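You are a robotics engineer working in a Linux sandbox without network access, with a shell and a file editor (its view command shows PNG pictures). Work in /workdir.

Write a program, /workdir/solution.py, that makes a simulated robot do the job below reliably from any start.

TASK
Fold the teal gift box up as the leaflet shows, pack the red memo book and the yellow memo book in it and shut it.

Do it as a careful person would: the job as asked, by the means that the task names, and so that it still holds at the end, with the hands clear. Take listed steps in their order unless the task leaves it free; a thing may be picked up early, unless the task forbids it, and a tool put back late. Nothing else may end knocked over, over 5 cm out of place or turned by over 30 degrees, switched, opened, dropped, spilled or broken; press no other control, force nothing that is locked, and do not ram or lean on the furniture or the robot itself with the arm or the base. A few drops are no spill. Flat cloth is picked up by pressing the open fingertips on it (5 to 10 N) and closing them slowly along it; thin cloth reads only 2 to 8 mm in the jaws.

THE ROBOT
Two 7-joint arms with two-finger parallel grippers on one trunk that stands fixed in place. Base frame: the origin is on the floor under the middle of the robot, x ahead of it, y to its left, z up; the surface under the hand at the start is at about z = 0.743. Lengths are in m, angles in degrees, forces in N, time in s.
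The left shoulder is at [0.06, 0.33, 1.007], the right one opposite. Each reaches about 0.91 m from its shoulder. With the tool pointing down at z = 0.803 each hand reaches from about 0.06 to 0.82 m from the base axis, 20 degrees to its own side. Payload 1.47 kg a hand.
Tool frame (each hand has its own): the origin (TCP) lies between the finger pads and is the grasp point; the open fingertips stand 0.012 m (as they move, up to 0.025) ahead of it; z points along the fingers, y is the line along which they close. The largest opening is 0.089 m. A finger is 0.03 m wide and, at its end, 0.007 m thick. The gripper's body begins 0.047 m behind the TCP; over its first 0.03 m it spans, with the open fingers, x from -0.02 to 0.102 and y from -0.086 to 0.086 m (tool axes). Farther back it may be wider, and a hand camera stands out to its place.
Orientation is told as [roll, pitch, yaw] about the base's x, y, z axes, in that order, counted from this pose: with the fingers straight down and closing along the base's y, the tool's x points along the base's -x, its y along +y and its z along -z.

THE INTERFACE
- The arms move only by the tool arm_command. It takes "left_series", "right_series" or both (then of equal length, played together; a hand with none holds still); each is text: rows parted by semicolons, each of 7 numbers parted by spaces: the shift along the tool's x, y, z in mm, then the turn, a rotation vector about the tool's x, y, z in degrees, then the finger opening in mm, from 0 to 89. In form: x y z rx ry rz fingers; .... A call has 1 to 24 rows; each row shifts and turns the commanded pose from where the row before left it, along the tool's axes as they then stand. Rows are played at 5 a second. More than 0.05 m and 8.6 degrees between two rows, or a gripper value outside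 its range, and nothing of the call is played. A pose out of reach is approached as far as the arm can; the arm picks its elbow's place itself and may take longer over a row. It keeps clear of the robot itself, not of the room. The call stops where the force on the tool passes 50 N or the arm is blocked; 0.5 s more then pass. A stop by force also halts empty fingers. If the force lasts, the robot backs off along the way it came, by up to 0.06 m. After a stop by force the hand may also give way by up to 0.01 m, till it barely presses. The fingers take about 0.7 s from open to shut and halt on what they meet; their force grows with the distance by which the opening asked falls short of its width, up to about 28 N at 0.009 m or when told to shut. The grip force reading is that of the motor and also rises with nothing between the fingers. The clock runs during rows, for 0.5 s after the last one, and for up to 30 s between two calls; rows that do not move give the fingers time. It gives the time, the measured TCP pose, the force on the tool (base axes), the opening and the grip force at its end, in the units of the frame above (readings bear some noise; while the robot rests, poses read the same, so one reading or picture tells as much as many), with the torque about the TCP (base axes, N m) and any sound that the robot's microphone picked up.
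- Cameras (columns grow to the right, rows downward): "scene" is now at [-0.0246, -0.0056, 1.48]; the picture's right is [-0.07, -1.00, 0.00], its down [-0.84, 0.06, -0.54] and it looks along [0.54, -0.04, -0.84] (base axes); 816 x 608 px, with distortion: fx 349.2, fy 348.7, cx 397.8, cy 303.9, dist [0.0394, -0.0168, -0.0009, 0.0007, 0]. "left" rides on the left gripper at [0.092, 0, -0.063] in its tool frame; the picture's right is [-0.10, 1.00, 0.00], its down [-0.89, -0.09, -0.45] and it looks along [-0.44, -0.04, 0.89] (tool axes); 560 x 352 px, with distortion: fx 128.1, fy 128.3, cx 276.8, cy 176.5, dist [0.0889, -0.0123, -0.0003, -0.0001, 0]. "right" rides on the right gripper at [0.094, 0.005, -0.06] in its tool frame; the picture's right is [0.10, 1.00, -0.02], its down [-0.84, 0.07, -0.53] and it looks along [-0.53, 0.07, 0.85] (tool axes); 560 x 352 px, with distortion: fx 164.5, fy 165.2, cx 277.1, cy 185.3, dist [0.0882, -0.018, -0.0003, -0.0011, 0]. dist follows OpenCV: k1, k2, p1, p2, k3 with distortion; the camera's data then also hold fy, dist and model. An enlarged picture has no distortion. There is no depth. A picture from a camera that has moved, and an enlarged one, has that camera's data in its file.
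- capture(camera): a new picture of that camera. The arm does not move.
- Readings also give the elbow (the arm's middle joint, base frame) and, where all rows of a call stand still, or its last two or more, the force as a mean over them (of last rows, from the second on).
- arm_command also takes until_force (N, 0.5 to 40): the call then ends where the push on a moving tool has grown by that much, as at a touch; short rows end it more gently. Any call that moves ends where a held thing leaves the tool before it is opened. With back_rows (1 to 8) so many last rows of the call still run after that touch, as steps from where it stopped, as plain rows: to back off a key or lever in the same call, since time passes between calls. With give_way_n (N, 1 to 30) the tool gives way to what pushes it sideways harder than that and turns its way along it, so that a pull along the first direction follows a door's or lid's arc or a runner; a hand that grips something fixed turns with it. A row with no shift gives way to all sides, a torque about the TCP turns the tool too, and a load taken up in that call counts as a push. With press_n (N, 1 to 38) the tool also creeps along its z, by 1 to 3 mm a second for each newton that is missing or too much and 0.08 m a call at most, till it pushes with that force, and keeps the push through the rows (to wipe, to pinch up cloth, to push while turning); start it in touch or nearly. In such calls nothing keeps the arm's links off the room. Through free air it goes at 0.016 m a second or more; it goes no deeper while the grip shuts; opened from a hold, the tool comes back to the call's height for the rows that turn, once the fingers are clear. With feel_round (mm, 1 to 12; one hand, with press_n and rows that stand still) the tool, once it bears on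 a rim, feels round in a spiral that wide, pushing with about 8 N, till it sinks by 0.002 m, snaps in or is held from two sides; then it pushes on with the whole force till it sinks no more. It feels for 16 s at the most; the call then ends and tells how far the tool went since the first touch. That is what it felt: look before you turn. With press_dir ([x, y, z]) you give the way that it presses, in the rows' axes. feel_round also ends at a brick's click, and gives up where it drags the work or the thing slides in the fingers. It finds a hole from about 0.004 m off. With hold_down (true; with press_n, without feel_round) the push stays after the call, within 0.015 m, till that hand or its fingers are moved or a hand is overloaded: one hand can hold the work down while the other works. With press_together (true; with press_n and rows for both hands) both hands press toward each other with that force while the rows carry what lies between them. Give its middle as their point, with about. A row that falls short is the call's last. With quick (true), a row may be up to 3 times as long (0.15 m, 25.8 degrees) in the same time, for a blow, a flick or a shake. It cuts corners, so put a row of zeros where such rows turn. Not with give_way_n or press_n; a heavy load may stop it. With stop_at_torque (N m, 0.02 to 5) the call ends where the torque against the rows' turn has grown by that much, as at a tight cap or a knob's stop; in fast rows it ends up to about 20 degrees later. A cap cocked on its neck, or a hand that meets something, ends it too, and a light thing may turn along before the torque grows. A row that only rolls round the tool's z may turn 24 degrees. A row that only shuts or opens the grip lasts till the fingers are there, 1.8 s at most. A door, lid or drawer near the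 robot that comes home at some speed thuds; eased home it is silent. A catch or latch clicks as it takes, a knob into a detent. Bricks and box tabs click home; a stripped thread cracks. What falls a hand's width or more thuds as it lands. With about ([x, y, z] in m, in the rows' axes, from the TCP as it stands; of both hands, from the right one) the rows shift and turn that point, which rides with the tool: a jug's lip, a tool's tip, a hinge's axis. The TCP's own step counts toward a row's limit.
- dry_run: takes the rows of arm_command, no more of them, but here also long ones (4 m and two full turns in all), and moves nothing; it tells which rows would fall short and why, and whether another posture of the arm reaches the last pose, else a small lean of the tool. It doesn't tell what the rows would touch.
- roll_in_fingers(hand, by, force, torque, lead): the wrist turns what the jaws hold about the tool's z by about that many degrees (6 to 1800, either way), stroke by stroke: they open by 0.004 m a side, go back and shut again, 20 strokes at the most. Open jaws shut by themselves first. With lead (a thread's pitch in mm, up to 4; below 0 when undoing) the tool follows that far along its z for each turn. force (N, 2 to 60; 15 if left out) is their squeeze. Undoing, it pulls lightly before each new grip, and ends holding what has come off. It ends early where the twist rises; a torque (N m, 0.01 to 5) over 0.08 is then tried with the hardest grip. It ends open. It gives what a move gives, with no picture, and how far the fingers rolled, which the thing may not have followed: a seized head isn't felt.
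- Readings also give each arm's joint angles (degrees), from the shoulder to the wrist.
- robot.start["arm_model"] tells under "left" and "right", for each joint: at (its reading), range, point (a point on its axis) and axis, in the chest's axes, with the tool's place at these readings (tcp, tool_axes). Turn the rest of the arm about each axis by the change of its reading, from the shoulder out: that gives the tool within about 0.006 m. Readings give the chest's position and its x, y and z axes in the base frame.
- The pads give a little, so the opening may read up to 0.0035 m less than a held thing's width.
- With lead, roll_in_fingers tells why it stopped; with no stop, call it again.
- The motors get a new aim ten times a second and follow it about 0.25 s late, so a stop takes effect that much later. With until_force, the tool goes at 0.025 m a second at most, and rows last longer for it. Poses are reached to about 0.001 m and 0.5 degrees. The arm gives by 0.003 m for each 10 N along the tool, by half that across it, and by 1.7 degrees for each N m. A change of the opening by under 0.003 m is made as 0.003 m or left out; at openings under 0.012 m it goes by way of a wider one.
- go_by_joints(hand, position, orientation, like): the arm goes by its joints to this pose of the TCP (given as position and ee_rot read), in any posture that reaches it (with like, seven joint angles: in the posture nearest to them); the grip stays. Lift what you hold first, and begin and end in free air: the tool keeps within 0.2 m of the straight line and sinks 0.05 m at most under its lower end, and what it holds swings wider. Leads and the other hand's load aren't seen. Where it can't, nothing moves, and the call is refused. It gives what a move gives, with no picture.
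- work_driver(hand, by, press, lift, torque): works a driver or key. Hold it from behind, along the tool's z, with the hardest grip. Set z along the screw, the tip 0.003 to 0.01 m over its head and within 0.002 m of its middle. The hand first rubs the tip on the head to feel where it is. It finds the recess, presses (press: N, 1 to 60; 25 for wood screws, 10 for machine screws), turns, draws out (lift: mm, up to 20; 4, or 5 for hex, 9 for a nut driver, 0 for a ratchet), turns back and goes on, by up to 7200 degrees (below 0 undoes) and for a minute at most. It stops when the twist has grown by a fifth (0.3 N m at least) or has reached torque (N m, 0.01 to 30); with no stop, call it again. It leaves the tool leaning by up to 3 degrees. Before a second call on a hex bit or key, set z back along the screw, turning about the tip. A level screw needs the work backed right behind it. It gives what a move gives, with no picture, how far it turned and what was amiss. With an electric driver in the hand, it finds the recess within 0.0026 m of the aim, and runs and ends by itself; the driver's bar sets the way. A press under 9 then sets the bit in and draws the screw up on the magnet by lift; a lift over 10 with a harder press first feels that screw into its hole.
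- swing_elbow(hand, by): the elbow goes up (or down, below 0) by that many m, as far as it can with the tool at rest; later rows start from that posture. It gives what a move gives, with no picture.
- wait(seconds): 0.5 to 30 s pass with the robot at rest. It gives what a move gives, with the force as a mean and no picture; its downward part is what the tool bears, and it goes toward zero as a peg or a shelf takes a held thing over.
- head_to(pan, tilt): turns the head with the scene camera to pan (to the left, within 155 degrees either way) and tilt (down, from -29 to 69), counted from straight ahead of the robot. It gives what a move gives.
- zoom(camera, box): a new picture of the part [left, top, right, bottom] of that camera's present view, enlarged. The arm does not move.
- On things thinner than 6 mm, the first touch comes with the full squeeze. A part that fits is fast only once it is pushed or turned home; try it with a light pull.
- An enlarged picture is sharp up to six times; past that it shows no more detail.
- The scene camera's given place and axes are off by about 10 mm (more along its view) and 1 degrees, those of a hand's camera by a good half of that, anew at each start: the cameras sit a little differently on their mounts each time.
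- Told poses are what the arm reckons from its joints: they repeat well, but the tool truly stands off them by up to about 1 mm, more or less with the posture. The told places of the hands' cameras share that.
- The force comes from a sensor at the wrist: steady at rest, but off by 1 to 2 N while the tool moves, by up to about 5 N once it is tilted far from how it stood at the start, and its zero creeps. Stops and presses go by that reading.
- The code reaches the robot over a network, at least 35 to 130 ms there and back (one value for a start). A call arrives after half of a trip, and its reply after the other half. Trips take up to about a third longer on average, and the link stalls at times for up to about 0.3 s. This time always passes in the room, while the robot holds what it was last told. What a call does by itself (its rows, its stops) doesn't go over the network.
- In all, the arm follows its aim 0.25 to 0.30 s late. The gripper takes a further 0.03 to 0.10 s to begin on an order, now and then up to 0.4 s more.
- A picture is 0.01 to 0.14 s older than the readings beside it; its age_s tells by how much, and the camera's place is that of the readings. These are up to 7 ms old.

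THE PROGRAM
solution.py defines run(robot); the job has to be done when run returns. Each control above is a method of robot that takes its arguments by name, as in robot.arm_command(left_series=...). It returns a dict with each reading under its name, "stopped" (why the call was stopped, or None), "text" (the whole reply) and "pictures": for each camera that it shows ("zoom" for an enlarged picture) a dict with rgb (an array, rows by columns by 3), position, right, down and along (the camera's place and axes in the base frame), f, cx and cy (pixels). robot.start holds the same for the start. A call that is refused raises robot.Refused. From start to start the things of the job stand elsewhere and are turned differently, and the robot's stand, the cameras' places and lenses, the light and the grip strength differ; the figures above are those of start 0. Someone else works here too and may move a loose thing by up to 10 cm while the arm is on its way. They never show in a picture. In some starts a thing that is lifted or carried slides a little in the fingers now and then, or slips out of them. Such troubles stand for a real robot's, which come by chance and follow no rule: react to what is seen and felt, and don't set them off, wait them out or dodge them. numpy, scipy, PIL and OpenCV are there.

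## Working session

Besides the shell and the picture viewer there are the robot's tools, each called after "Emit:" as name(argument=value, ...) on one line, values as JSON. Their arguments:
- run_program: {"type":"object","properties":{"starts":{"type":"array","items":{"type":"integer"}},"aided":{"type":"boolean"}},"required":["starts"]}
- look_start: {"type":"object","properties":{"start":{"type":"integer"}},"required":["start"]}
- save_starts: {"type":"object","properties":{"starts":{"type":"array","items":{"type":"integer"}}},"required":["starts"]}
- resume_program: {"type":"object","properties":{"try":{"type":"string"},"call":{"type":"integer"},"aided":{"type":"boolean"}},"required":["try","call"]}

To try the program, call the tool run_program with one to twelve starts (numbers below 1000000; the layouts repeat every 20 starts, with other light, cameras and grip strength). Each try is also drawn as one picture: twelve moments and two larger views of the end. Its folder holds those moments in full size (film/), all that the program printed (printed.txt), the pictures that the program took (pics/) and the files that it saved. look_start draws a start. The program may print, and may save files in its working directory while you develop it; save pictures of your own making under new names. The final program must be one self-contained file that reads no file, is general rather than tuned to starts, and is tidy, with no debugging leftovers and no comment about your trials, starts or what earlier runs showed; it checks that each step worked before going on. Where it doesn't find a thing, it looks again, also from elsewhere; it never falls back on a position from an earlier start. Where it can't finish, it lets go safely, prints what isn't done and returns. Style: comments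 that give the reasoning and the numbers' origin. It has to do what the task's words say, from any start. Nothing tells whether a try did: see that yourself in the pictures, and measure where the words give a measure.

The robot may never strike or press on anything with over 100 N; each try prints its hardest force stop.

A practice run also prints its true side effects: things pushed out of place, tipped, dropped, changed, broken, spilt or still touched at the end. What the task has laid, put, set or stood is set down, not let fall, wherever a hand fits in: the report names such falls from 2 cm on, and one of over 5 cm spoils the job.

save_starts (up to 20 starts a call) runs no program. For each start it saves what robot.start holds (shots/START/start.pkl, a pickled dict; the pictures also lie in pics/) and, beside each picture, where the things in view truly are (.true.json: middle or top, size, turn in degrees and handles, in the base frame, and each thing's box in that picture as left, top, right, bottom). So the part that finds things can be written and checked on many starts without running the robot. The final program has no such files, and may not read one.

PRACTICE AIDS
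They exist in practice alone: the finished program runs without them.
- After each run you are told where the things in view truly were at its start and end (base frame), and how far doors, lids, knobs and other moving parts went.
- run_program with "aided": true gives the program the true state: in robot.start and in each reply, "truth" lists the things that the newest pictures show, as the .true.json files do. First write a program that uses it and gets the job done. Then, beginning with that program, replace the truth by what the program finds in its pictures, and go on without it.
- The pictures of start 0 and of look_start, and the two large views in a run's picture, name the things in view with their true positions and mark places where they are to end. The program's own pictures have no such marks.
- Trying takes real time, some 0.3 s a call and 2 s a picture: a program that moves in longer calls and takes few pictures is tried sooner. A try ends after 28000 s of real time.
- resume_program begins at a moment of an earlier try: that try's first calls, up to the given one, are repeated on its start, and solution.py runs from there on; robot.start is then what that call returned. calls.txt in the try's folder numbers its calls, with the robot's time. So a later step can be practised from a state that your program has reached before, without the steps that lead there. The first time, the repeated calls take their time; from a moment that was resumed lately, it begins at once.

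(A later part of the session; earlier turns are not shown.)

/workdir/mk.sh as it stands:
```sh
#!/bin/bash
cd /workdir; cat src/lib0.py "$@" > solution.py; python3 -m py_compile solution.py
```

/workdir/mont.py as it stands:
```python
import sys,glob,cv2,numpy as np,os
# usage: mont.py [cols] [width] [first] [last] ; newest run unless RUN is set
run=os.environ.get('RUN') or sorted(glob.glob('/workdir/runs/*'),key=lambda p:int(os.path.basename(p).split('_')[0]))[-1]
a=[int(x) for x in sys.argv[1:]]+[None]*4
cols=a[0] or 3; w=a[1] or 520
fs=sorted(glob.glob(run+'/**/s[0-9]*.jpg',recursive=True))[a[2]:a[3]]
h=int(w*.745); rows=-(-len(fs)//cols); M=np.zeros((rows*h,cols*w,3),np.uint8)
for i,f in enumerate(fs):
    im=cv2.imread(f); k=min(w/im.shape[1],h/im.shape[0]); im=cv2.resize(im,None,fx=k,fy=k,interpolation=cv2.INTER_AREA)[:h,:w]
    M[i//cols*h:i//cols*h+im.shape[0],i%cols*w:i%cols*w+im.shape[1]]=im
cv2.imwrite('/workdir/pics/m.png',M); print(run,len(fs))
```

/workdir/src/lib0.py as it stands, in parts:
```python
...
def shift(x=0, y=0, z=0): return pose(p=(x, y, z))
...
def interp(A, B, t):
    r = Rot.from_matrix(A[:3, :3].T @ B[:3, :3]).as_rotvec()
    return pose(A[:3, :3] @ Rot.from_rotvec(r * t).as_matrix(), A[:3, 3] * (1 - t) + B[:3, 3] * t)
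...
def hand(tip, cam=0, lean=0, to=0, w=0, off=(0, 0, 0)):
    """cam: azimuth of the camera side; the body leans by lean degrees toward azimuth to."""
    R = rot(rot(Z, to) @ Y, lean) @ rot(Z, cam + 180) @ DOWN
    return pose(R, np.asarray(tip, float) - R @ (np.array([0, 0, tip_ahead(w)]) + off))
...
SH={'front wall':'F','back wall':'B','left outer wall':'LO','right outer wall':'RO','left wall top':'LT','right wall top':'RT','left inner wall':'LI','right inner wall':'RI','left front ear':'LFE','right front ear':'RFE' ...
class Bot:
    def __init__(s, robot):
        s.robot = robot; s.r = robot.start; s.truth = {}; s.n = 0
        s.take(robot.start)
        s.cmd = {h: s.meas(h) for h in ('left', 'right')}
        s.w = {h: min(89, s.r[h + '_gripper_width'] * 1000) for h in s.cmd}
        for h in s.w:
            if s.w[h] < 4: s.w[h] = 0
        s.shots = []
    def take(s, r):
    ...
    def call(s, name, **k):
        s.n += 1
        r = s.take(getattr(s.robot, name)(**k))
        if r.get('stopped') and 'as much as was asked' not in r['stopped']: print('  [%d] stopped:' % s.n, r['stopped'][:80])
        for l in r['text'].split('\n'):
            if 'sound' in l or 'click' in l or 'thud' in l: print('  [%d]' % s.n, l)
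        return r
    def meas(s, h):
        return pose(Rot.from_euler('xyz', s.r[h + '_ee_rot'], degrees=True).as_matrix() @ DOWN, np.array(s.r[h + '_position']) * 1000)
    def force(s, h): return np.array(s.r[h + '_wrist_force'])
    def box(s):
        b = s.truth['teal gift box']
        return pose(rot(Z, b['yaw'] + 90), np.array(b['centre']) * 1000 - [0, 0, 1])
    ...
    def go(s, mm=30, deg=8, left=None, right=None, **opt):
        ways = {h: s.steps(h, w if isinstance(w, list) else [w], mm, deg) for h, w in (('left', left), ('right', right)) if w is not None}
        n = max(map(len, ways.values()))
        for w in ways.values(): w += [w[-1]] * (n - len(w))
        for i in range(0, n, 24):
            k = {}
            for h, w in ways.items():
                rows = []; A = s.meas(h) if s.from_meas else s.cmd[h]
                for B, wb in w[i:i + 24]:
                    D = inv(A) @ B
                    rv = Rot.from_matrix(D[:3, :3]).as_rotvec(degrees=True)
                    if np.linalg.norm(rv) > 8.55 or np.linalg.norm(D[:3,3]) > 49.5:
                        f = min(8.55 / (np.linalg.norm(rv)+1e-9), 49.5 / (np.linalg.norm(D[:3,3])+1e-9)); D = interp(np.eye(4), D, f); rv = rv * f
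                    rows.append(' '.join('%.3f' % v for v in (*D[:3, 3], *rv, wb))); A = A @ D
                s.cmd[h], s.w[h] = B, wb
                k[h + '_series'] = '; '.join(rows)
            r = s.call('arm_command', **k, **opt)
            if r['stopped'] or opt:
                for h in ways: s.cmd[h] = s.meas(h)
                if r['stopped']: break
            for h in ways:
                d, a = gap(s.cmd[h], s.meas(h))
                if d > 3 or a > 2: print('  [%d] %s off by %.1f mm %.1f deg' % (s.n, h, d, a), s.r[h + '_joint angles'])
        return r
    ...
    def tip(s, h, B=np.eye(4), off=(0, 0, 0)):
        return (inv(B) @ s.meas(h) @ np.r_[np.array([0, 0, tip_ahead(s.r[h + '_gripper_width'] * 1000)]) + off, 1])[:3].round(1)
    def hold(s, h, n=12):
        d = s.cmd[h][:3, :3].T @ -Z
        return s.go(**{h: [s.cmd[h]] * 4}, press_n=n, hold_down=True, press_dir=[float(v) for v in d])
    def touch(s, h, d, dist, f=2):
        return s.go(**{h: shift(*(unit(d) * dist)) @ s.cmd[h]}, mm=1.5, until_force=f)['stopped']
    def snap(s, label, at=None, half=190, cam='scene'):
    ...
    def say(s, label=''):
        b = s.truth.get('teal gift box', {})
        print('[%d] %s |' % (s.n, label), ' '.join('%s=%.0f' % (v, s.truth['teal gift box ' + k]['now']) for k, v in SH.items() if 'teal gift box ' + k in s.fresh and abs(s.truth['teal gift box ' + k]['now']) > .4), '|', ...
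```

Emit:
run_program(starts=[12], aided=true)

```text
start 12: the program ran to its end; ended at 130 s after 42 calls; force stops 0; side effects: gift box is still touched; gift box left side is still touched; picture: runs/008_start12/film.png
truly, at the start (base frame, m): teal gift box middle [0.437, 0.099, 0.736], turned -86.0 degrees; red memo book middle [0.435, -0.299, 0.753], turned -137.0 degrees; teal gift box inside top [0.441, 0.099, 0.737], turned -86.0 degrees; yellow memo book middle [0.467, -0.211, 0.753], turned -166.0 degrees; stock board middle [0.452, -0.254, 0.74], turned -19.0 degrees; teal gift box left outer wall middle [0.428, 0.208, 0.736], turned to -0.0 degrees (shut 90.0, open 0.0); teal gift box left wall top middle [0.426, 0.239, 0.736], turned to 0.0 degrees (shut 90.0, open 0.0); teal gift box left back ear middle [0.509, 0.206, 0.736], turned to 0.0 degrees (shut 90.0, open 0.0); teal gift box left front ear middle [0.349, 0.194, 0.736], turned to -0.0 degrees (shut 90.0, open 0.0); teal gift box back wall middle [0.518, 0.105, 0.736], turned to -0.0 degrees (shut 90.0, open 0.0); teal gift box front wall middle [0.355, 0.093, 0.736], turned to 0.0 degrees (shut 90.0, open 0.0); teal gift box left inner wall middle [0.424, 0.269, 0.736], turned to 0.0 degrees (shut 90.0, open 0.0); teal gift box left lid wing middle [0.594, 0.204, 0.736], turned to 0.0 degrees (shut 90.0, open 0.0); teal gift box right outer wall middle [0.445, -0.01, 0.736], turned to -0.0 degrees (shut 90.0, open 0.0); teal gift box lid middle [0.599, 0.111, 0.736], turned to -0.0 degrees (shut 90.0, open 0.0); teal gift box right back ear middle [0.524, 0.003, 0.736], turned to 0.0 degrees (shut 90.0, open 0.0)
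truly, at the end (base frame, m): teal gift box middle [0.449, 0.108, 0.736], turned -77.0 degrees; red memo book middle [0.435, -0.299, 0.753], turned -137.0 degrees; teal gift box inside top [0.453, 0.109, 0.737], turned -77.0 degrees; yellow memo book middle [0.467, -0.211, 0.753], turned -166.0 degrees; teal gift box front wall middle [0.379, 0.091, 0.758], turned to 49.8 degrees (shut 90.0, open 0.0); teal gift box back wall middle [0.529, 0.127, 0.736], turned to 0.0 degrees (shut 90.0, open 0.0); teal gift box left outer wall middle [0.424, 0.214, 0.736], turned to -0.0 degrees (shut 90.0, open 0.0); teal gift box right front ear middle [0.403, -0.008, 0.757], turned to 0.0 degrees (shut 90.0, open 0.0); teal gift box left back ear middle [0.504, 0.225, 0.736], turned to 0.0 degrees (shut 90.0, open 0.0); teal gift box left front ear middle [0.357, 0.191, 0.757], turned to 0.0 degrees (shut 90.0, open 0.0); teal gift box left wall top middle [0.417, 0.244, 0.736], turned to 0.3 degrees (shut 90.0, open 0.0); teal gift box right outer wall middle [0.474, 0.001, 0.736], turned to 0.0 degrees (shut 90.0, open 0.0); teal gift box right back ear middle [0.551, 0.027, 0.736], turned to 0.0 degrees (shut 90.0, open 0.0); teal gift box left inner wall middle [0.41, 0.274, 0.736], turned to -0.0 degrees (shut 90.0, open 0.0); teal gift box lid middle [0.608, 0.145, 0.736], turned to -0.0 degrees (shut 90.0, open 0.0); teal gift box right wall top middle [0.481, -0.029, 0.736], turned to -0.0 degrees (shut 90.0, open 0.0)
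truly, parts that move: teal gift box left outer wall turns from 90 (shut) to 0 (open) degrees: -0 at the start, -0 to -0 on the way, -0 at the end; teal gift box left wall top turns from 90 (shut) to 0 (open) degrees: 0 at the start, 0 to 0.3 on the way, 0.3 at the end; teal gift box left back ear turns from 90 (shut) to 0 (open) degrees: 0 at the start, 0 to 0 on the way, 0 at the end; teal gift box left front ear turns from 90 (shut) to 0 (open) degrees: -0 at the start, -0 to -0 on the way, 0 at the end; teal gift box back wall turns from 90 (shut) to 0 (open) degrees: -0 at the start, -0 to -0 on the way, 0 at the end; teal gift box front wall turns from 90 (shut) to 0 (open) degrees: 0 at the start, 0 to 91.3 on the way, 49.8 at the end; teal gift box left inner wall turns from 90 (shut) to 0 (open) degrees: 0 at the start, 0 to 0 on the way, -0 at the end; teal gift box left lid wing turns from 90 (shut) to 0 (open) degrees: 0 at the start, 0 to 0 on the way, 0 at the end
, 22.2, 42.2, 123.4]
60 55.4 [-8.   8.4] M 122 [-82.8 -29.3  46. ]
rel 24.5 [-0.1  0. ] M 4 [-89.6 -29.   44. ]
  [21] right off by 17.6 mm 10.0 deg [142.4, 45.7, -65.0, 145.2, 6.4, 6.5, 167.5]
  [22] right off by 10.6 mm 10.1 deg [137.4, 46.0, -64.9, 142.8, 14.3, 5.8, 155.9]
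50 43.6 [-0.6 -1.3] M 70 [-91.2 -29.2  36.2]
  [23] right off by 9.1 mm 10.1 deg [128.3, 34.5, -62.5, 140.1, 12.2, 11.1, 147.8]
60 51.7 [-1.9 -0.3] M 84 [-84.9 -29.6  39.6]
  [24] right off by 18.8 mm 10.2 deg [139.9, 49.8, -66.2, 144.1, 0.3, 3.5, 172.5]
back 37.8 [-0.1 -0.4] M 20 [-95.3 -29.2  32.8]
  [25] right off by 12.2 mm 10.2 deg [105.6, 22.9, -49.2, 130.9, 11.7, 25.6, 135.8]
75 75.2 [-1.5 -1.1] M 87 [-66.1 -29.3  50.2]
  [26] right off by 18.5 mm 10.0 deg [139.6, 49.6, -66.5, 144.1, -2.7, 3.4, 175.1]
back 38.0 [ 0.1 -0.1] M 2 [-94.9 -29.4  32.6]
  [27] right off by 10.1 mm 11.0 deg [88.1, 25.1, -38.7, 118.2, 23.1, 44.8, 120.9]
90 81.6 [-11.9   6.8] M 560 [-60.2 -29.1  50.8]
  [28] right off by 18.5 mm 10.1 deg [139.7, 49.6, -66.5, 144.2, -2.5, 3.5, 174.9]
back 43.2 [-0.1  0.1] M -1 [-95.  -29.9  32.6]
  [29] right off by 10.7 mm 11.1 deg [80.8, 28.6, -35.4, 110.8, 27.4, 55.0, 115.6]
  [30] right off by 12.1 mm 11.0 deg [78.2, 30.6, -34.5, 107.1, 28.3, 59.1, 114.3]
105 85.9 [-17.6  17.1] M 957 [-50.9 -27.5  51.8]
  [31] right off by 16.9 mm 10.1 deg [139.5, 49.8, -67.1, 143.6, 5.3, 4.0, 166.7]
  [32] right off by 18.0 mm 10.2 deg [139.6, 49.7, -66.2, 143.9, -1.3, 3.7, 173.9]
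back 45.8 [0.1 0.2] M -11 [-94.9 -29.2  32. ]
  [33] right off by 9.4 mm 10.8 deg [80.4, 28.6, -34.9, 110.8, 26.8, 54.6, 116.2]
  [34] right off by 15.2 mm 10.6 deg [76.2, 31.7, -33.5, 105.4, 28.7, 58.9, 113.5]
120 91.3 [-15.7  24. ] M 1163 [-38.3 -26.   50.7]
  [35] right off by 14.8 mm 10.1 deg [133.7, 40.8, -65.8, 142.1, 6.9, 6.7, 157.4]
  [36] right off by 17.6 mm 10.3 deg [139.5, 49.6, -66.2, 144.2, -1.4, 3.1, 174.1]
back 49.8 [0.1 0. ] M -3 [-94.9 -29.7  31.6]
  [37] right off by 7.7 mm 10.1 deg [80.4, 29.2, -35.2, 110.8, 27.3, 53.6, 116.0]
  [38] right off by 3.4 mm 10.1 deg [74.8, 34.9, -33.0, 104.2, 29.9, 57.5, 112.6]
135 49.8 [0.2 0.2] M 0 [-26.3 -29.7  31.4]
  [39] right off by 13.8 mm 10.1 deg [125.1, 31.2, -62.3, 139.6, 1.5, 11.3, 154.6]
  [40] right off by 17.0 mm 10.1 deg [139.7, 50.1, -66.1, 144.1, -0.5, 3.3, 173.5]
back 49.8 [ 0.4 -0.2] M -4 [-95.1 -29.3  31.1]
wait 49.8 [0.2 0.2] M -14 [-95.1 -29.3  30.9]
[42] end | F=50 | [0.449, 0.108, 0.736] -77.0 0 FL [ 2.1  5.  30.1] FR [0.2 0.  0.2]
```

```bash
cd /workdir; head -n 32 runs/008*/printed.txt | cut -c1-75; python3 mont.py 1 640
```

```text
  [8] right off by 5.2 mm 0.7 deg [92.5, 26.8, -36.0, 126.4, 27.7, 35.2, 12
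0 -0.0 [-9.3  4.2] M -234 [-109.9  -29.7    0.3]
  [9] right off by 4.6 mm 0.7 deg [92.6, 26.7, -36.2, 126.2, 27.4, 35.5, 12
4 1.5 [-6.7 -0.1] M 16 [-108.5  -29.6    1.6]
  [10] right off by 4.5 mm 0.7 deg [92.8, 26.2, -36.6, 126.2, 26.9, 35.9, 1
8 5.1 [-7.2 -0.3] M 52 [-108.1  -29.9    5. ]
  [11] right off by 4.4 mm 0.7 deg [93.0, 25.8, -37.0, 126.1, 26.4, 36.4, 1
12 8.5 [-7.   0.1] M 54 [-107.4  -29.7    8.5]
  [12] right off by 4.4 mm 0.7 deg [93.2, 25.4, -37.4, 126.1, 25.9, 36.8, 1
16 12.1 [-7.1  0.2] M 74 [-106.7  -29.8   12. ]
  [13] right off by 4.6 mm 0.7 deg [93.4, 25.0, -37.7, 125.9, 25.4, 37.2, 1
20 15.6 [-6.3 -0.7] M 134 [-105.8  -29.7   15.3]
  [14] right off by 4.5 mm 0.8 deg [93.5, 24.5, -38.1, 125.7, 24.8, 37.8, 1
25 20.4 [-7.4  0.3] M 131 [-104.3  -29.6   19.8]
  [15] right off by 4.7 mm 0.7 deg [93.6, 24.1, -38.5, 125.4, 24.3, 38.5, 1
30 25.0 [-7.2  1. ] M 122 [-102.6  -29.5   23.8]
  [16] right off by 4.3 mm 0.7 deg [93.5, 23.8, -38.9, 125.0, 23.8, 39.1, 1
35 29.9 [-8.4  2.4] M 126 [-100.1  -29.7   28.2]
  [17] right off by 4.3 mm 0.7 deg [93.5, 23.5, -39.2, 124.6, 23.3, 39.7, 1
40 34.8 [-8.1  3.3] M 117 [-97.6 -29.6  32.2]
  [18] right off by 3.7 mm 0.6 deg [93.1, 23.2, -39.7, 123.5, 22.6, 41.1, 1
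50 45.3 [-8.2  5.5] M 125 [-90.7 -29.6  40.1]
  [19] right off by 3.4 mm 0.6 deg [92.4, 23.2, -40.1, 122.3, 22.2, 42.2, 1
60 55.4 [-8.   8.4] M 122 [-82.8 -29.3  46. ]
rel 24.5 [-0.1  0. ] M 4 [-89.6 -29.   44. ]
  [21] right off by 17.6 mm 10.0 deg [142.4, 45.7, -65.0, 145.2, 6.4, 6.5, 
  [22] right off by 10.6 mm 10.1 deg [137.4, 46.0, -64.9, 142.8, 14.3, 5.8,
50 43.6 [-0.6 -1.3] M 70 [-91.2 -29.2  36.2]
  [23] right off by 9.1 mm 10.1 deg [128.3, 34.5, -62.5, 140.1, 12.2, 11.1,
60 51.7 [-1.9 -0.3] M 84 [-84.9 -29.6  39.6]
  [24] right off by 18.8 mm 10.2 deg [139.9, 49.8, -66.2, 144.1, 0.3, 3.5, 
back 37.8 [-0.1 -0.4] M 20 [-95.3 -29.2  32.8]
/workdir/runs/008_start12 1
```

View /workdir/runs/008_start12/film.png

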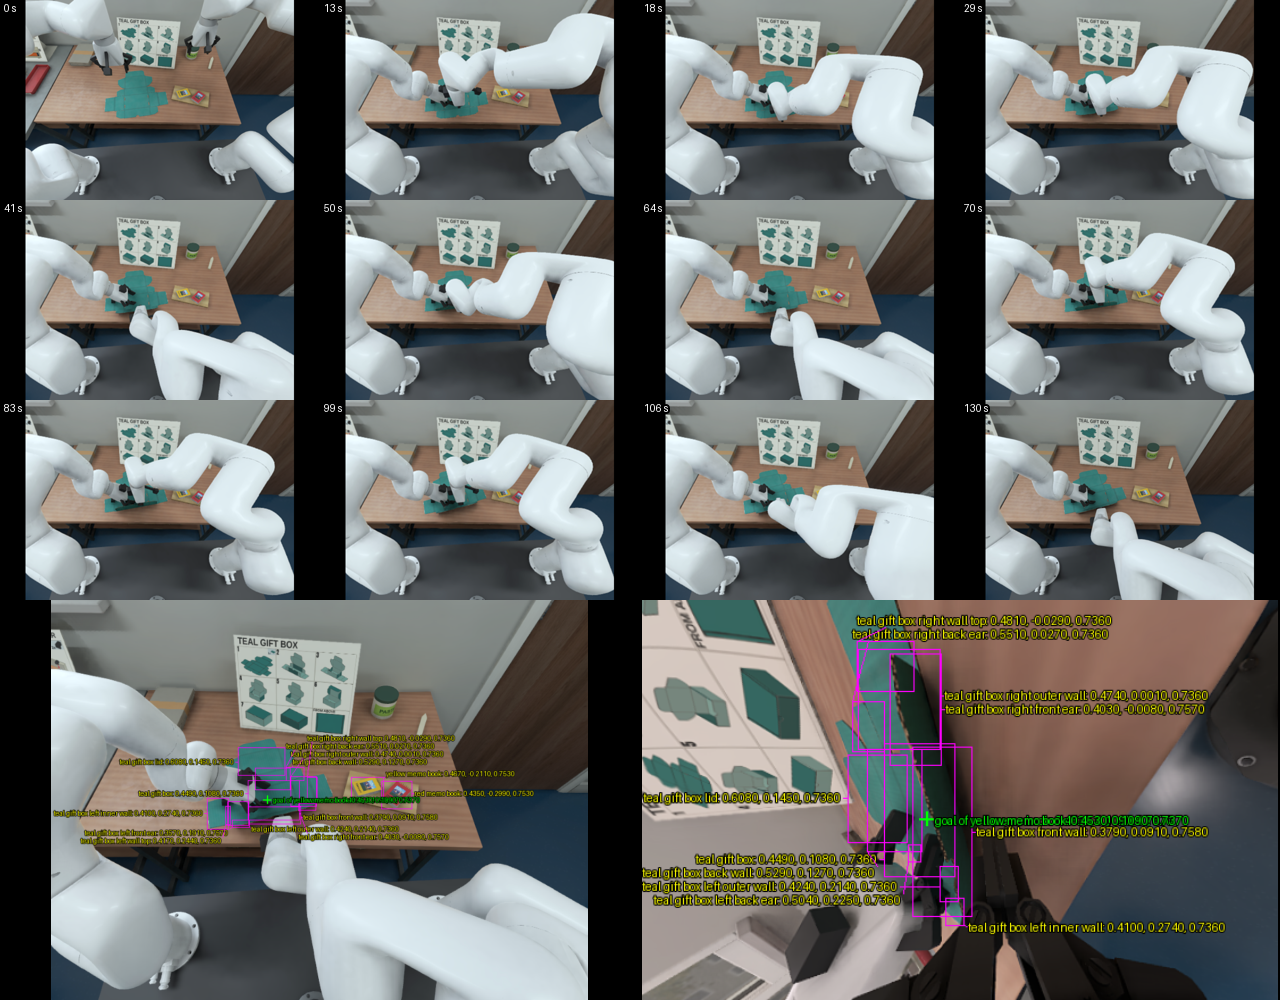

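```bash
cd /workdir
cat > top.py <<'EOF'
import pickle,json,glob,numpy as np,cv2
M=np.zeros((4*360,5*400,3),np.uint8)
for s in range(20):
    c=pickle.load(open(f'shots/{s}/start.pkl','rb'))['pictures']['scene']
    z=json.load(open(f'shots/{s}/pics/000_scene.true.json'))['things'][0]['foot_top_z'][0]
    yy,xx=np.meshgrid(.75-np.arange(400)*.003,1.1-np.arange(360)*.003)
    P=np.stack([xx,yy,0*xx+z],-1)-c['position']
    d=P@c['along'];x=P@c['right']/d;y=P@c['down']/d;r=x*x+y*y;k=1+c['dist'][0]*r+c['dist'][1]*r*r
    im=cv2.remap(c['rgb'][:,:,::-1].copy(),(x*k*c['f']+c['cx']).astype('f4'),(y*k*c['fy']+c['cy']).astype('f4'),cv2.INTER_LINEAR)
    for gx in np.arange(.2,1.01,.2):
        for gy in np.arange(-.4,.61,.2): cv2.circle(im,(int((.75-gy)/.003),int((1.1-gx)/.003)),3 if abs(gy)<.01 and abs(gx-.4)<.01 else 1,(255,0,0),-1)
    for gy in (-.33,.33): cv2.circle(im,(int((.75-gy)/.003),int((1.1-.06)/.003)),8,(0,0,255),-1)
    cv2.putText(im,str(s),(5,25),0,.8,(0,255,255),2)
    M[s//5*360:s//5*360+360,s%5*400:s%5*400+400]=im
cv2.imwrite('pics/top.png',M)
EOF
python3 top.py
```

```text
(no output)
```

View /workdir/pics/top.png

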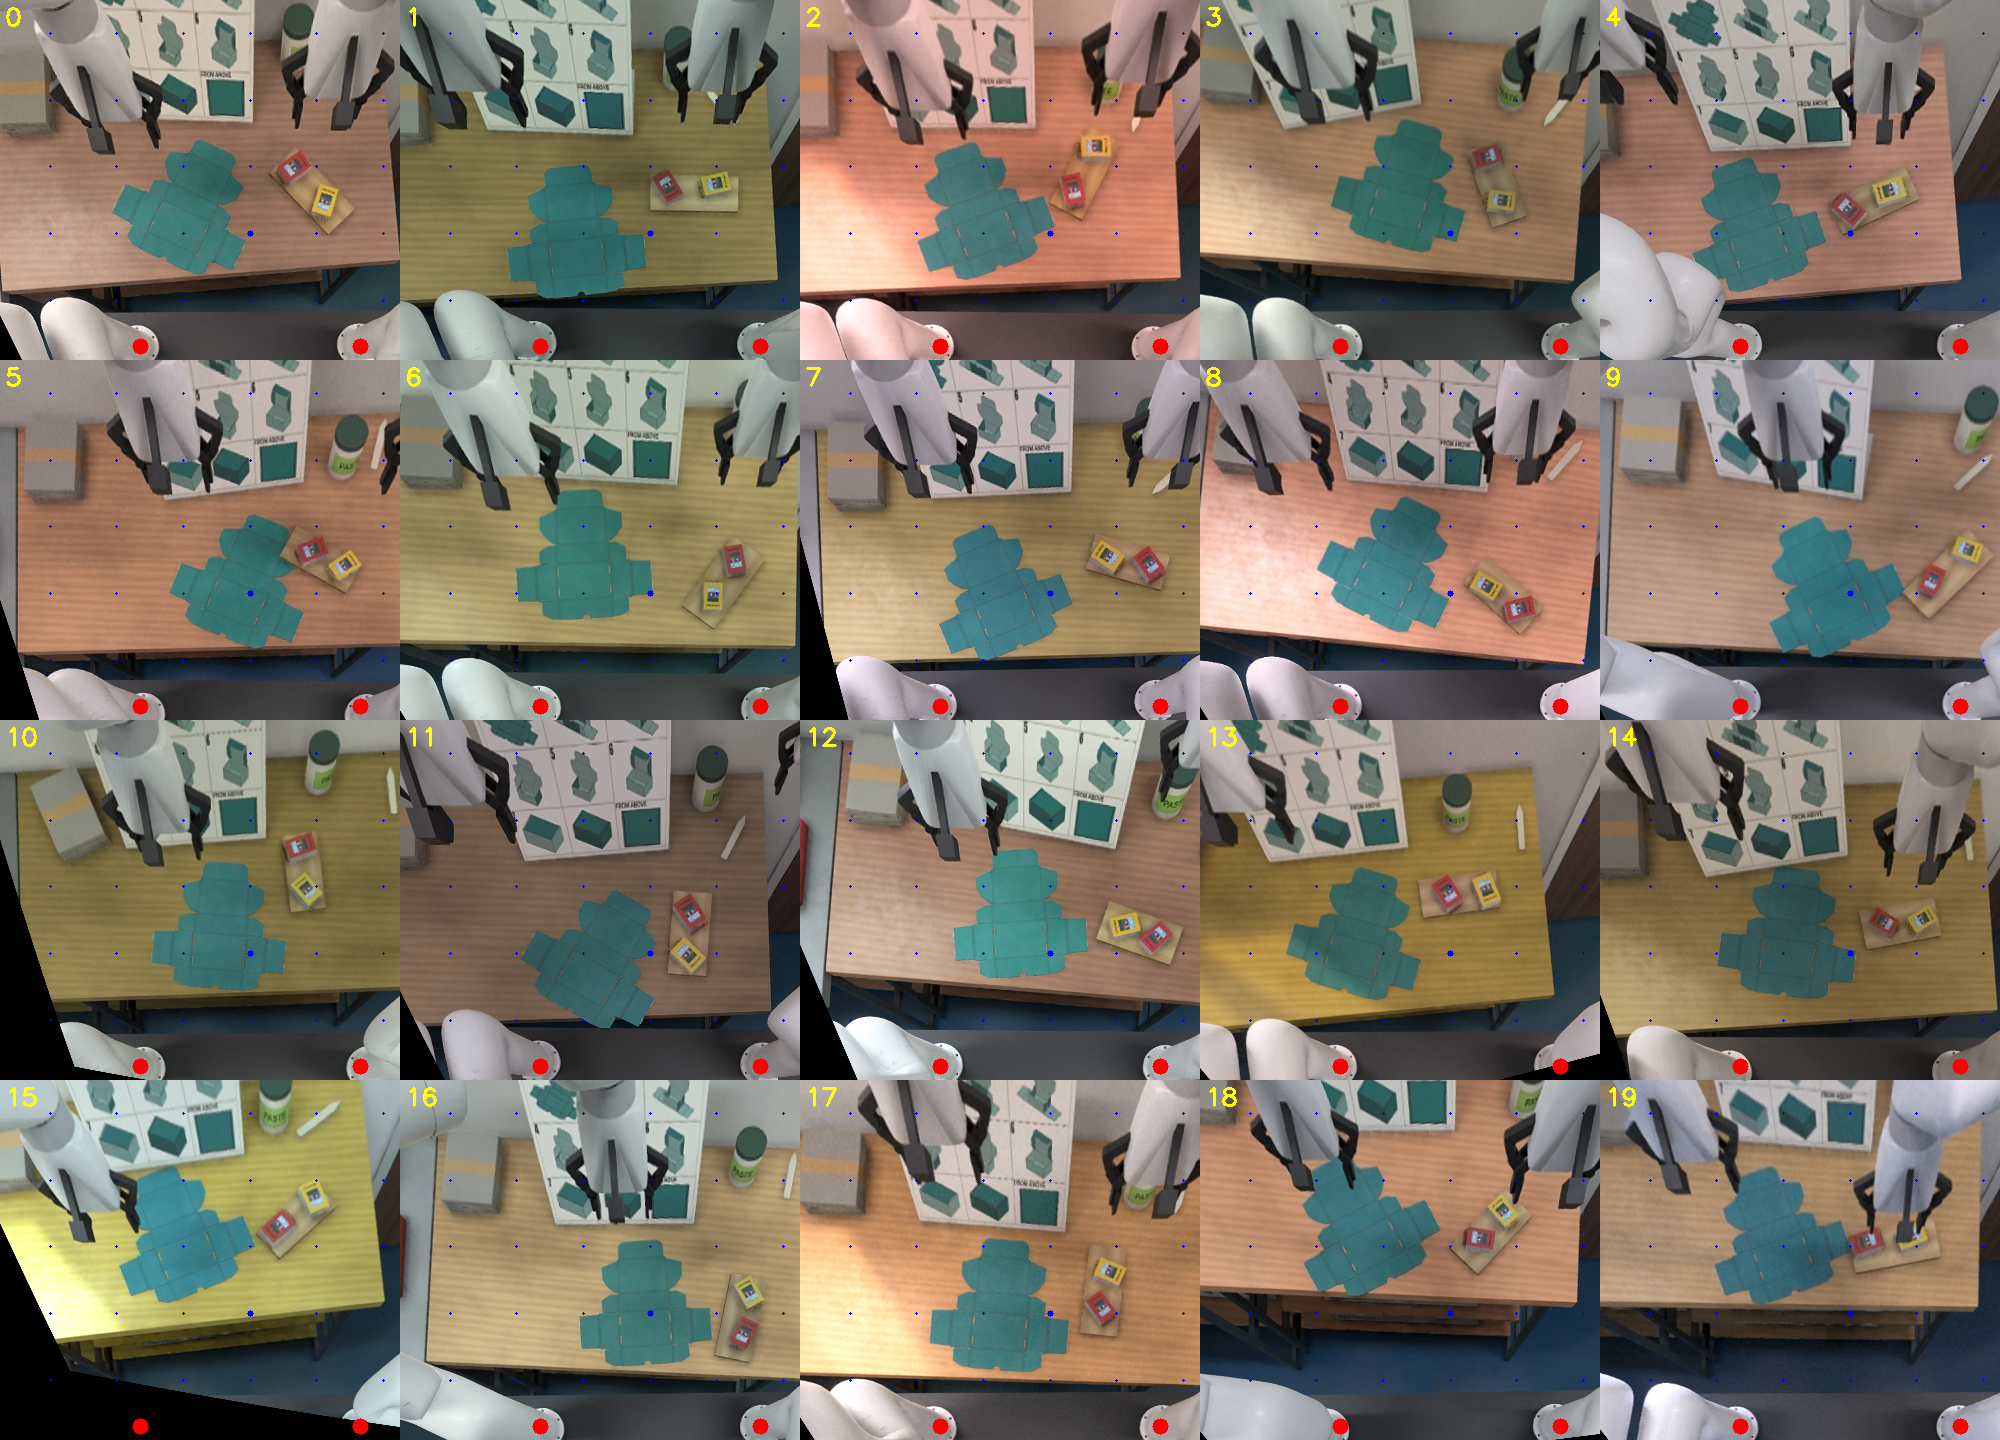

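```bash
cd /workdir
python3 - <<'EOF'
s=open('/workdir/src/lib0.py').read()
s=s.replace("""        for l in r['text'].split('\\n'):
            if 'sound' in l or 'click' in l or 'thud' in l: print('  [%d]' % s.n, l)
""","""        for l in r['text'].split('\\n'):
            if name not in ('zoom', 'capture') and not l.startswith(('left_', 'right_', 'clock', 'chest', 'head', 'stopped', 'left joints', 'right joints')): print('  [%d]' % s.n, l[:200])
""")
s=s.replace("if d > 3 or a > 2:","if d > 7 or a > 2.5:")
s=s.replace("        s.shots = []","        s.n = N0")
s=s.replace("class Bot:","N0 = 0\ndef cs(a): return np.cos(np.radians(a)), np.sin(np.radians(a))\nclass Bot:")
open('/workdir/src/lib0.py','w').write(s)
EOF
cat > exp/s1.py <<'EOF'
def up(b, h, dz): return shift(z=dz) @ b.cmd[h]
def walls(b):
    B = b.box()
    H = lambda z, u=12, v=-25: B @ hand([u, v, z], cam=90, lean=45, to=-90, w=45)
    off = (0, -6, 0)
    L = lambda u, z: B @ hand([u, 30, z], cam=-90, off=off)
    b.go(right=(H(150), 45), left=(L(-120, 150), 0))
    b.go(right=H(22), left=L(-118, 6))
    b.touch('right', -Z, 25); b.hold('right', 30)
    b.touch('left', -Z, 25); z0 = b.tip('left', B, off)[2]
    def P(a):
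        c, s = cs(a); r = 56.6 - np.interp(a, [20, 60, 90], [5.5, 3, 2])
        return L(-53.6 - r * c, z0 + r * s)
    b.go(left=[L(-116, z0)] + [P(a) for a in range(0, 96, 4)], mm=4); b.say('front lifted')
    b.go(left=up(b, 'left', 15)); b.say('rel')
    off = (0, 6, 0); n = np.array([.944, .331, 0])
    W = lambda p: B @ hand(p, cam=-70.7, off=off)
    e = np.array([202.8, 93, 0])
    b.go(left=[up(b, 'left', 30), W([-40, 130, 100]), W(e + 10 * n + 60 * Z), W(e + 8 * n + 6 * Z)])
    b.touch('left', -Z, 25); z0 = b.tip('left', B, off)[2]
    b.go(left=W(e + 8 * n + (z0 + .2) * Z))
    b.touch('left', B[:3, :3] @ -n, 15, 2); e1 = b.tip('left', B, off); print('edge', e1, (e1 - e) @ n)
    def Q(a):
        c, s = cs(a); p = e1 - n * np.interp(a, [0, 20, 60, 90], [2.5, 3, 2.3, 2]); r = p[0] - 53.6
        return W([53.6 + r * c, p[1], z0 + r * s])
    for a0, a1 in ((0, 10), (10, 20), (20, 40), (40, 60), (60, 90)):
        b.go(left=[Q(a) for a in range(a0, a1 + 1, 2)], mm=6); b.say('back %d' % a1)
    b.snap('back')
    b.go(left=up(b, 'left', 15)); b.say('rel')
    b.go(right=[up(b, 'right', 20), H(22, 0, -150)], left=shift(y=100) @ b.cmd['left'])
    b.touch('right', -Z, 25); b.hold('right', 25)
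    def K(a, v=100):
        c, s = cs(a); r = np.interp(a, [60, 90], [130, 150]) if a < 90 else 105
        return B @ hand([53.6 + r * c + 7, v, r * s + (-34 if a < 90 else 13)], cam=-90, lean=55, to=90)
    b.go(left=[K(50, 160), K(35, 150), K(35)]); b.snap('under')
    b.go(left=[K(a) for a in range(40, 151, 5)], mm=12); b.snap('over')
    b.go(left=[K(a) for a in range(150, 60, -10)]); b.snap('rel')
    b.go(left=[K(70, 160)])
    def F(a):
        c, s = cs(a)
        return L(-53.6 - 57 * c - 1, 42 * s) if a < 90 else L(-53.6 - 42 * c - s, 1 + 42 * s - c)
    b.go(left=[B @ hand([-60, 160, 100], cam=-90, lean=20, to=90), L(-115, 90), F(40)])
    b.go(left=[F(a) for a in range(45, 146, 5)], mm=5); b.snap('over')
    b.go(left=[F(a) for a in range(145, 50, -10)]); b.go(left=up(b, 'left', 60)); b.snap('rel')
EOF
cat > exp/r.py <<'EOF'
def run(robot):
    b = Bot(robot); walls(b)
EOF
./mk.sh exp/s1.py exp/r.py
cat > out.sh <<'EOF'
#!/bin/bash
cd /workdir; d=$(ls -d runs/* | sort -t/ -k2 -n | tail -1); python3 -c "
s=open('$d/printed.txt').read(); print(s[:max(0,len(s)-1850)])"; python3 mont.py "$@"
EOF
chmod +x out.sh
```

```text
(no output)
```

Emit:
run_program(starts=[12], aided=true)

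```text
start 12: the program ran to its end; ended at 73 s after 36 calls; force stops 0; side effects: gift box is still touched; gift box right side is still touched; picture: runs/009_start12/film.png
truly, at the start (base frame, m): teal gift box middle [0.437, 0.099, 0.736], turned -86.0 degrees; red memo book middle [0.435, -0.299, 0.753], turned -137.0 degrees; teal gift box inside top [0.441, 0.099, 0.737], turned -86.0 degrees; yellow memo book middle [0.467, -0.211, 0.753], turned -166.0 degrees; stock board middle [0.452, -0.254, 0.74], turned -19.0 degrees; teal gift box left outer wall middle [0.428, 0.208, 0.736], turned to -0.0 degrees (shut 90.0, open 0.0); teal gift box left wall top middle [0.426, 0.239, 0.736], turned to 0.0 degrees (shut 90.0, open 0.0); teal gift box left back ear middle [0.509, 0.206, 0.736], turned to 0.0 degrees (shut 90.0, open 0.0); teal gift box left front ear middle [0.349, 0.194, 0.736], turned to -0.0 degrees (shut 90.0, open 0.0); teal gift box back wall middle [0.518, 0.105, 0.736], turned to -0.0 degrees (shut 90.0, open 0.0); teal gift box front wall middle [0.355, 0.093, 0.736], turned to 0.0 degrees (shut 90.0, open 0.0); teal gift box left inner wall middle [0.424, 0.269, 0.736], turned to 0.0 degrees (shut 90.0, open 0.0); teal gift box left lid wing middle [0.594, 0.204, 0.736], turned to 0.0 degrees (shut 90.0, open 0.0); teal gift box right outer wall middle [0.445, -0.01, 0.736], turned to -0.0 degrees (shut 90.0, open 0.0); teal gift box lid middle [0.599, 0.111, 0.736], turned to -0.0 degrees (shut 90.0, open 0.0); teal gift box right back ear middle [0.524, 0.003, 0.736], turned to 0.0 degrees (shut 90.0, open 0.0)
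truly, at the end (base frame, m): teal gift box middle [0.438, 0.096, 0.736], turned -86.0 degrees; red memo book middle [0.435, -0.299, 0.753], turned -137.0 degrees; teal gift box inside top [0.442, 0.096, 0.737], turned -86.0 degrees; yellow memo book middle [0.467, -0.211, 0.753], turned -166.0 degrees; teal gift box right outer wall middle [0.445, -0.014, 0.736], turned to 0.0 degrees (shut 90.0, open 0.0); teal gift box right wall top middle [0.448, -0.044, 0.736], turned to 0.0 degrees (shut 90.0, open 0.0); teal gift box right back ear middle [0.525, 0.0, 0.736], turned to 0.0 degrees (shut 90.0, open 0.0); teal gift box right inner wall middle [0.45, -0.075, 0.736], turned to 0.0 degrees (shut 90.0, open 0.0); teal gift box right front ear middle [0.365, -0.012, 0.736], turned to 0.0 degrees (shut 90.0, open 0.0); teal gift box back wall middle [0.52, 0.101, 0.736], turned to 0.0 degrees (shut 90.0, open 0.0); teal gift box front wall middle [0.356, 0.09, 0.736], turned to 0.0 degrees (shut 90.0, open 0.0); teal gift box left front ear middle [0.35, 0.191, 0.736], turned to 0.0 degrees (shut 90.0, open 0.0); teal gift box right lid wing middle [0.608, 0.014, 0.736], turned to 0.0 degrees (shut 90.0, open 0.0); teal gift box left outer wall middle [0.43, 0.205, 0.736], turned to -0.0 degrees (shut 90.0, open 0.0); teal gift box left wall top middle [0.428, 0.236, 0.736], turned to -0.0 degrees (shut 90.0, open 0.0); teal gift box lid middle [0.6, 0.107, 0.736], turned to -0.0 degrees (shut 90.0, open 0.0)
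truly, parts that move: teal gift box left outer wall turns from 90 (shut) to 0 (open) degrees: -0 at the start, -0 to -0 on the way, -0 at the end; teal gift box left wall top turns from 90 (shut) to 0 (open) degrees: 0 at the start, 0 to 0 on the way, -0 at the end; teal gift box left back ear turns from 90 (shut) to 0 (open) degrees: 0 at the start, 0 to 0 on the way, 0 at the end; teal gift box left front ear turns from 90 (shut) to 0 (open) degrees: -0 at the start, -0 to -0 on the way, 0 at the end; teal gift box back wall turns from 90 (shut) to 0 (open) degrees: -0 at the start, -0 to -0 on the way, 0 at the end; teal gift box front wall turns from 90 (shut) to 0 (open) degrees: 0 at the start, 0 to 0 on the way, 0 at the end; teal gift box left inner wall turns from 90 (shut) to 0 (open) degrees: 0 at the start, 0 to 0 on the way, -0 at the end; teal gift box left lid wing turns from 90 (shut) to 0 (open) degrees: 0 at the start, 0 to 0 on the way, 0 at the end
[7] front lifted |  | [0.437, 0.099, 0.736] -86.0 0 FL [ 0.  -0.3 -0.1] FR [-4.1 -8.3 30.8]
[8] rel |  | [0.437, 0.099, 0.736] -86.0 0 FL [ 0.  -0.8 -0.2] FR [-4.4 -8.4 31.3]
edge [202.1  92.5   1.6] -0.826300000000016
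[13] back 10 |  | [0.437, 0.099, 0.736] -86.0 0 FL [-0.2 -0.2 -0.1] FR [-4.1 -8.1 31.1]
[14] back 20 |  | [0.437, 0.099, 0.736] -86.0 0 FL [ 0.  -0.3 -0.1] FR [-4.1 -7.6 30.9]
[15] back 40 |  | [0.437, 0.099, 0.736] -86.0 0 FL [-0.3 -0.1 -0.2] FR [-4.2 -8.4 31.2]
[16] back 60 |  | [0.437, 0.099, 0.736] -86.0 0 FL [-0.3 -0.1  0.1] FR [-4.2 -8.3 31.1]
[17] back 90 |  | [0.437, 0.1, 0.736] -86.0 0 FL [ 0.1 -0.1  0. ] FR [-4.  -8.2 31.2]
[18] back |  | [0.437, 0.1, 0.736] -86.0 0 FL [ 0.1 -0.1  0. ] FR [-4.  -8.2 31.2]
[19] rel |  | [0.437, 0.1, 0.736] -86.0 0 FL [-0.3 -0.3  0.1] FR [-3.9 -7.8 30.8]
  [20] stopped: stopped in row 4 (right hand): the held thing left the tool; the commanded pose 
[24] under |  | [0.437, 0.095, 0.736] -86.0 0 FL [0.5 2.6 0.9] FR [-2.9 -4.7 24.5]
[27] over |  | [0.437, 0.095, 0.736] -86.0 0 FL [0.6 2.2 0.4] FR [-2.9 -4.9 24.9]
[29] rel |  | [0.437, 0.095, 0.736] -86.0 0 FL [0.5 2.5 0.4] FR [-2.7 -4.3 24.5]
[33] over |  | [0.438, 0.096, 0.736] -86.0 0 FL [-3.2 -0.8  1.6] FR [-0.7 -3.3 23.8]
[36] rel |  | [0.438, 0.096, 0.736] -86.0 0 FL [-0.2 -0.1  0.2] FR [-2.  -3.7 24. ]
```

```bash
cd /workdir; ./out.sh 3 480
```

```text
/workdir/runs/009_start12 6
```

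View /workdir/pics/m.png

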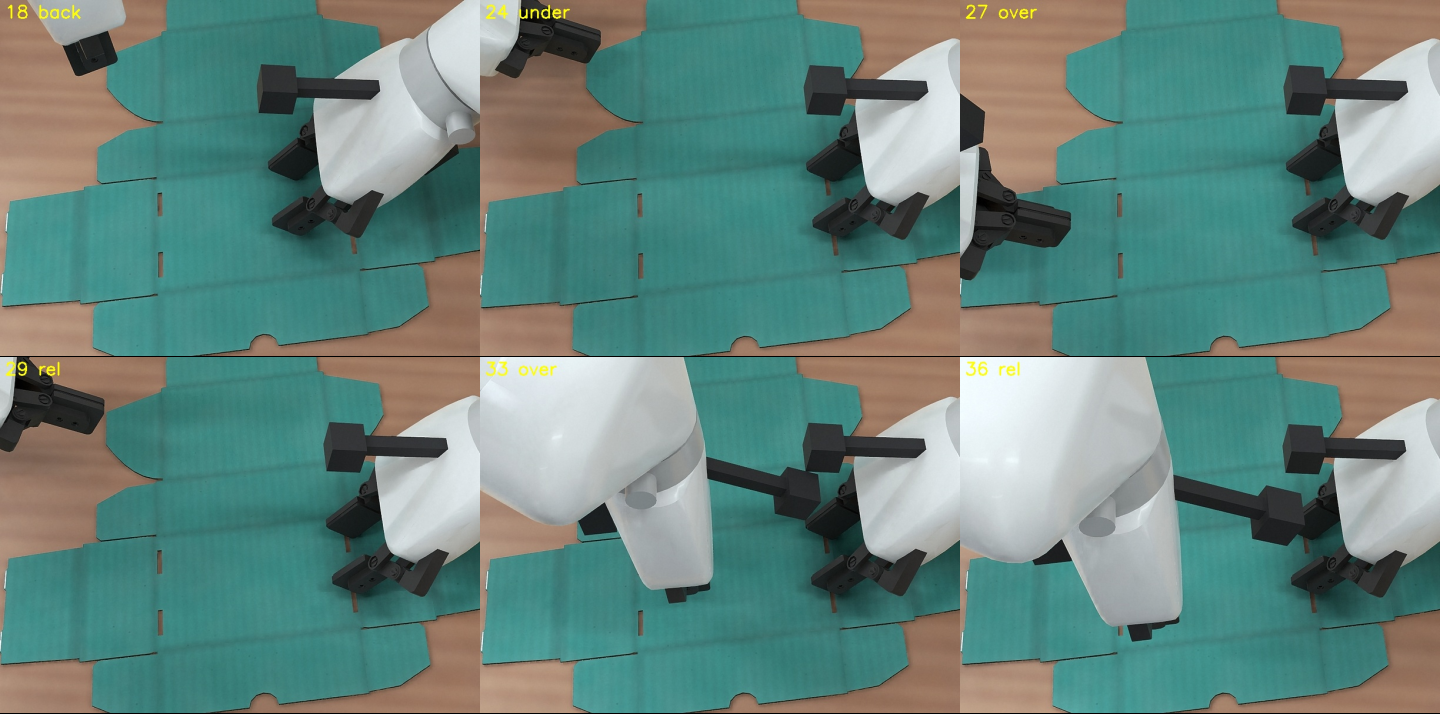

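```bash
cd /workdir; python3 - <<'EOF'
s=open('/workdir/src/lib0.py').read()
s=s.replace("    def touch(s,","""    def free(s, h, dz=20):
        T = shift(z=dz) @ s.meas(h)
        for _ in range(2):
            if not s.go(**{h: T}, mm=10)['stopped']: break
        s.cmd[h] = s.meas(h)
    def touch(s,""")
open('/workdir/src/lib0.py','w').write(s)
s=open('/workdir/exp/s1.py').read()
s=s.replace("""    b.go(left=[L(-116, z0)] + [P(a) for a in range(0, 96, 4)], mm=4); b.say('front lifted')""","""    b.go(left=[L(-116, z0 - .7), shift(z=-.7) @ P(0)], mm=3); print(z0, b.tip('left', B, off), b.force('left'))
    b.go(left=[P(a) for a in range(0, 21, 2)], mm=4); print(b.tip('left', B, off)); b.say('20')
    b.go(left=[P(a) for a in range(20, 96, 4)], mm=5); b.say('front lifted')""")
s=s.replace("(z0 + .2) * Z","(z0 - .5) * Z").replace("print('edge', e1,","print('edge', z0, e1,")
s=s.replace("    for a0, a1 in","    b.go(left=shift(z=-.5) @ Q(0)); print(b.tip('left', B, off), b.force('left'))\n    for a0, a1 in")
s=s.replace("b.go(right=[up(b, 'right', 20), H(22, 0, -150)]","b.free('right'); b.go(right=[H(22, 0, -150)]")
open('/workdir/exp/s1.py','w').write(s)
EOF
./mk.sh exp/s1.py exp/r.py
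```

```text
(no output)
```

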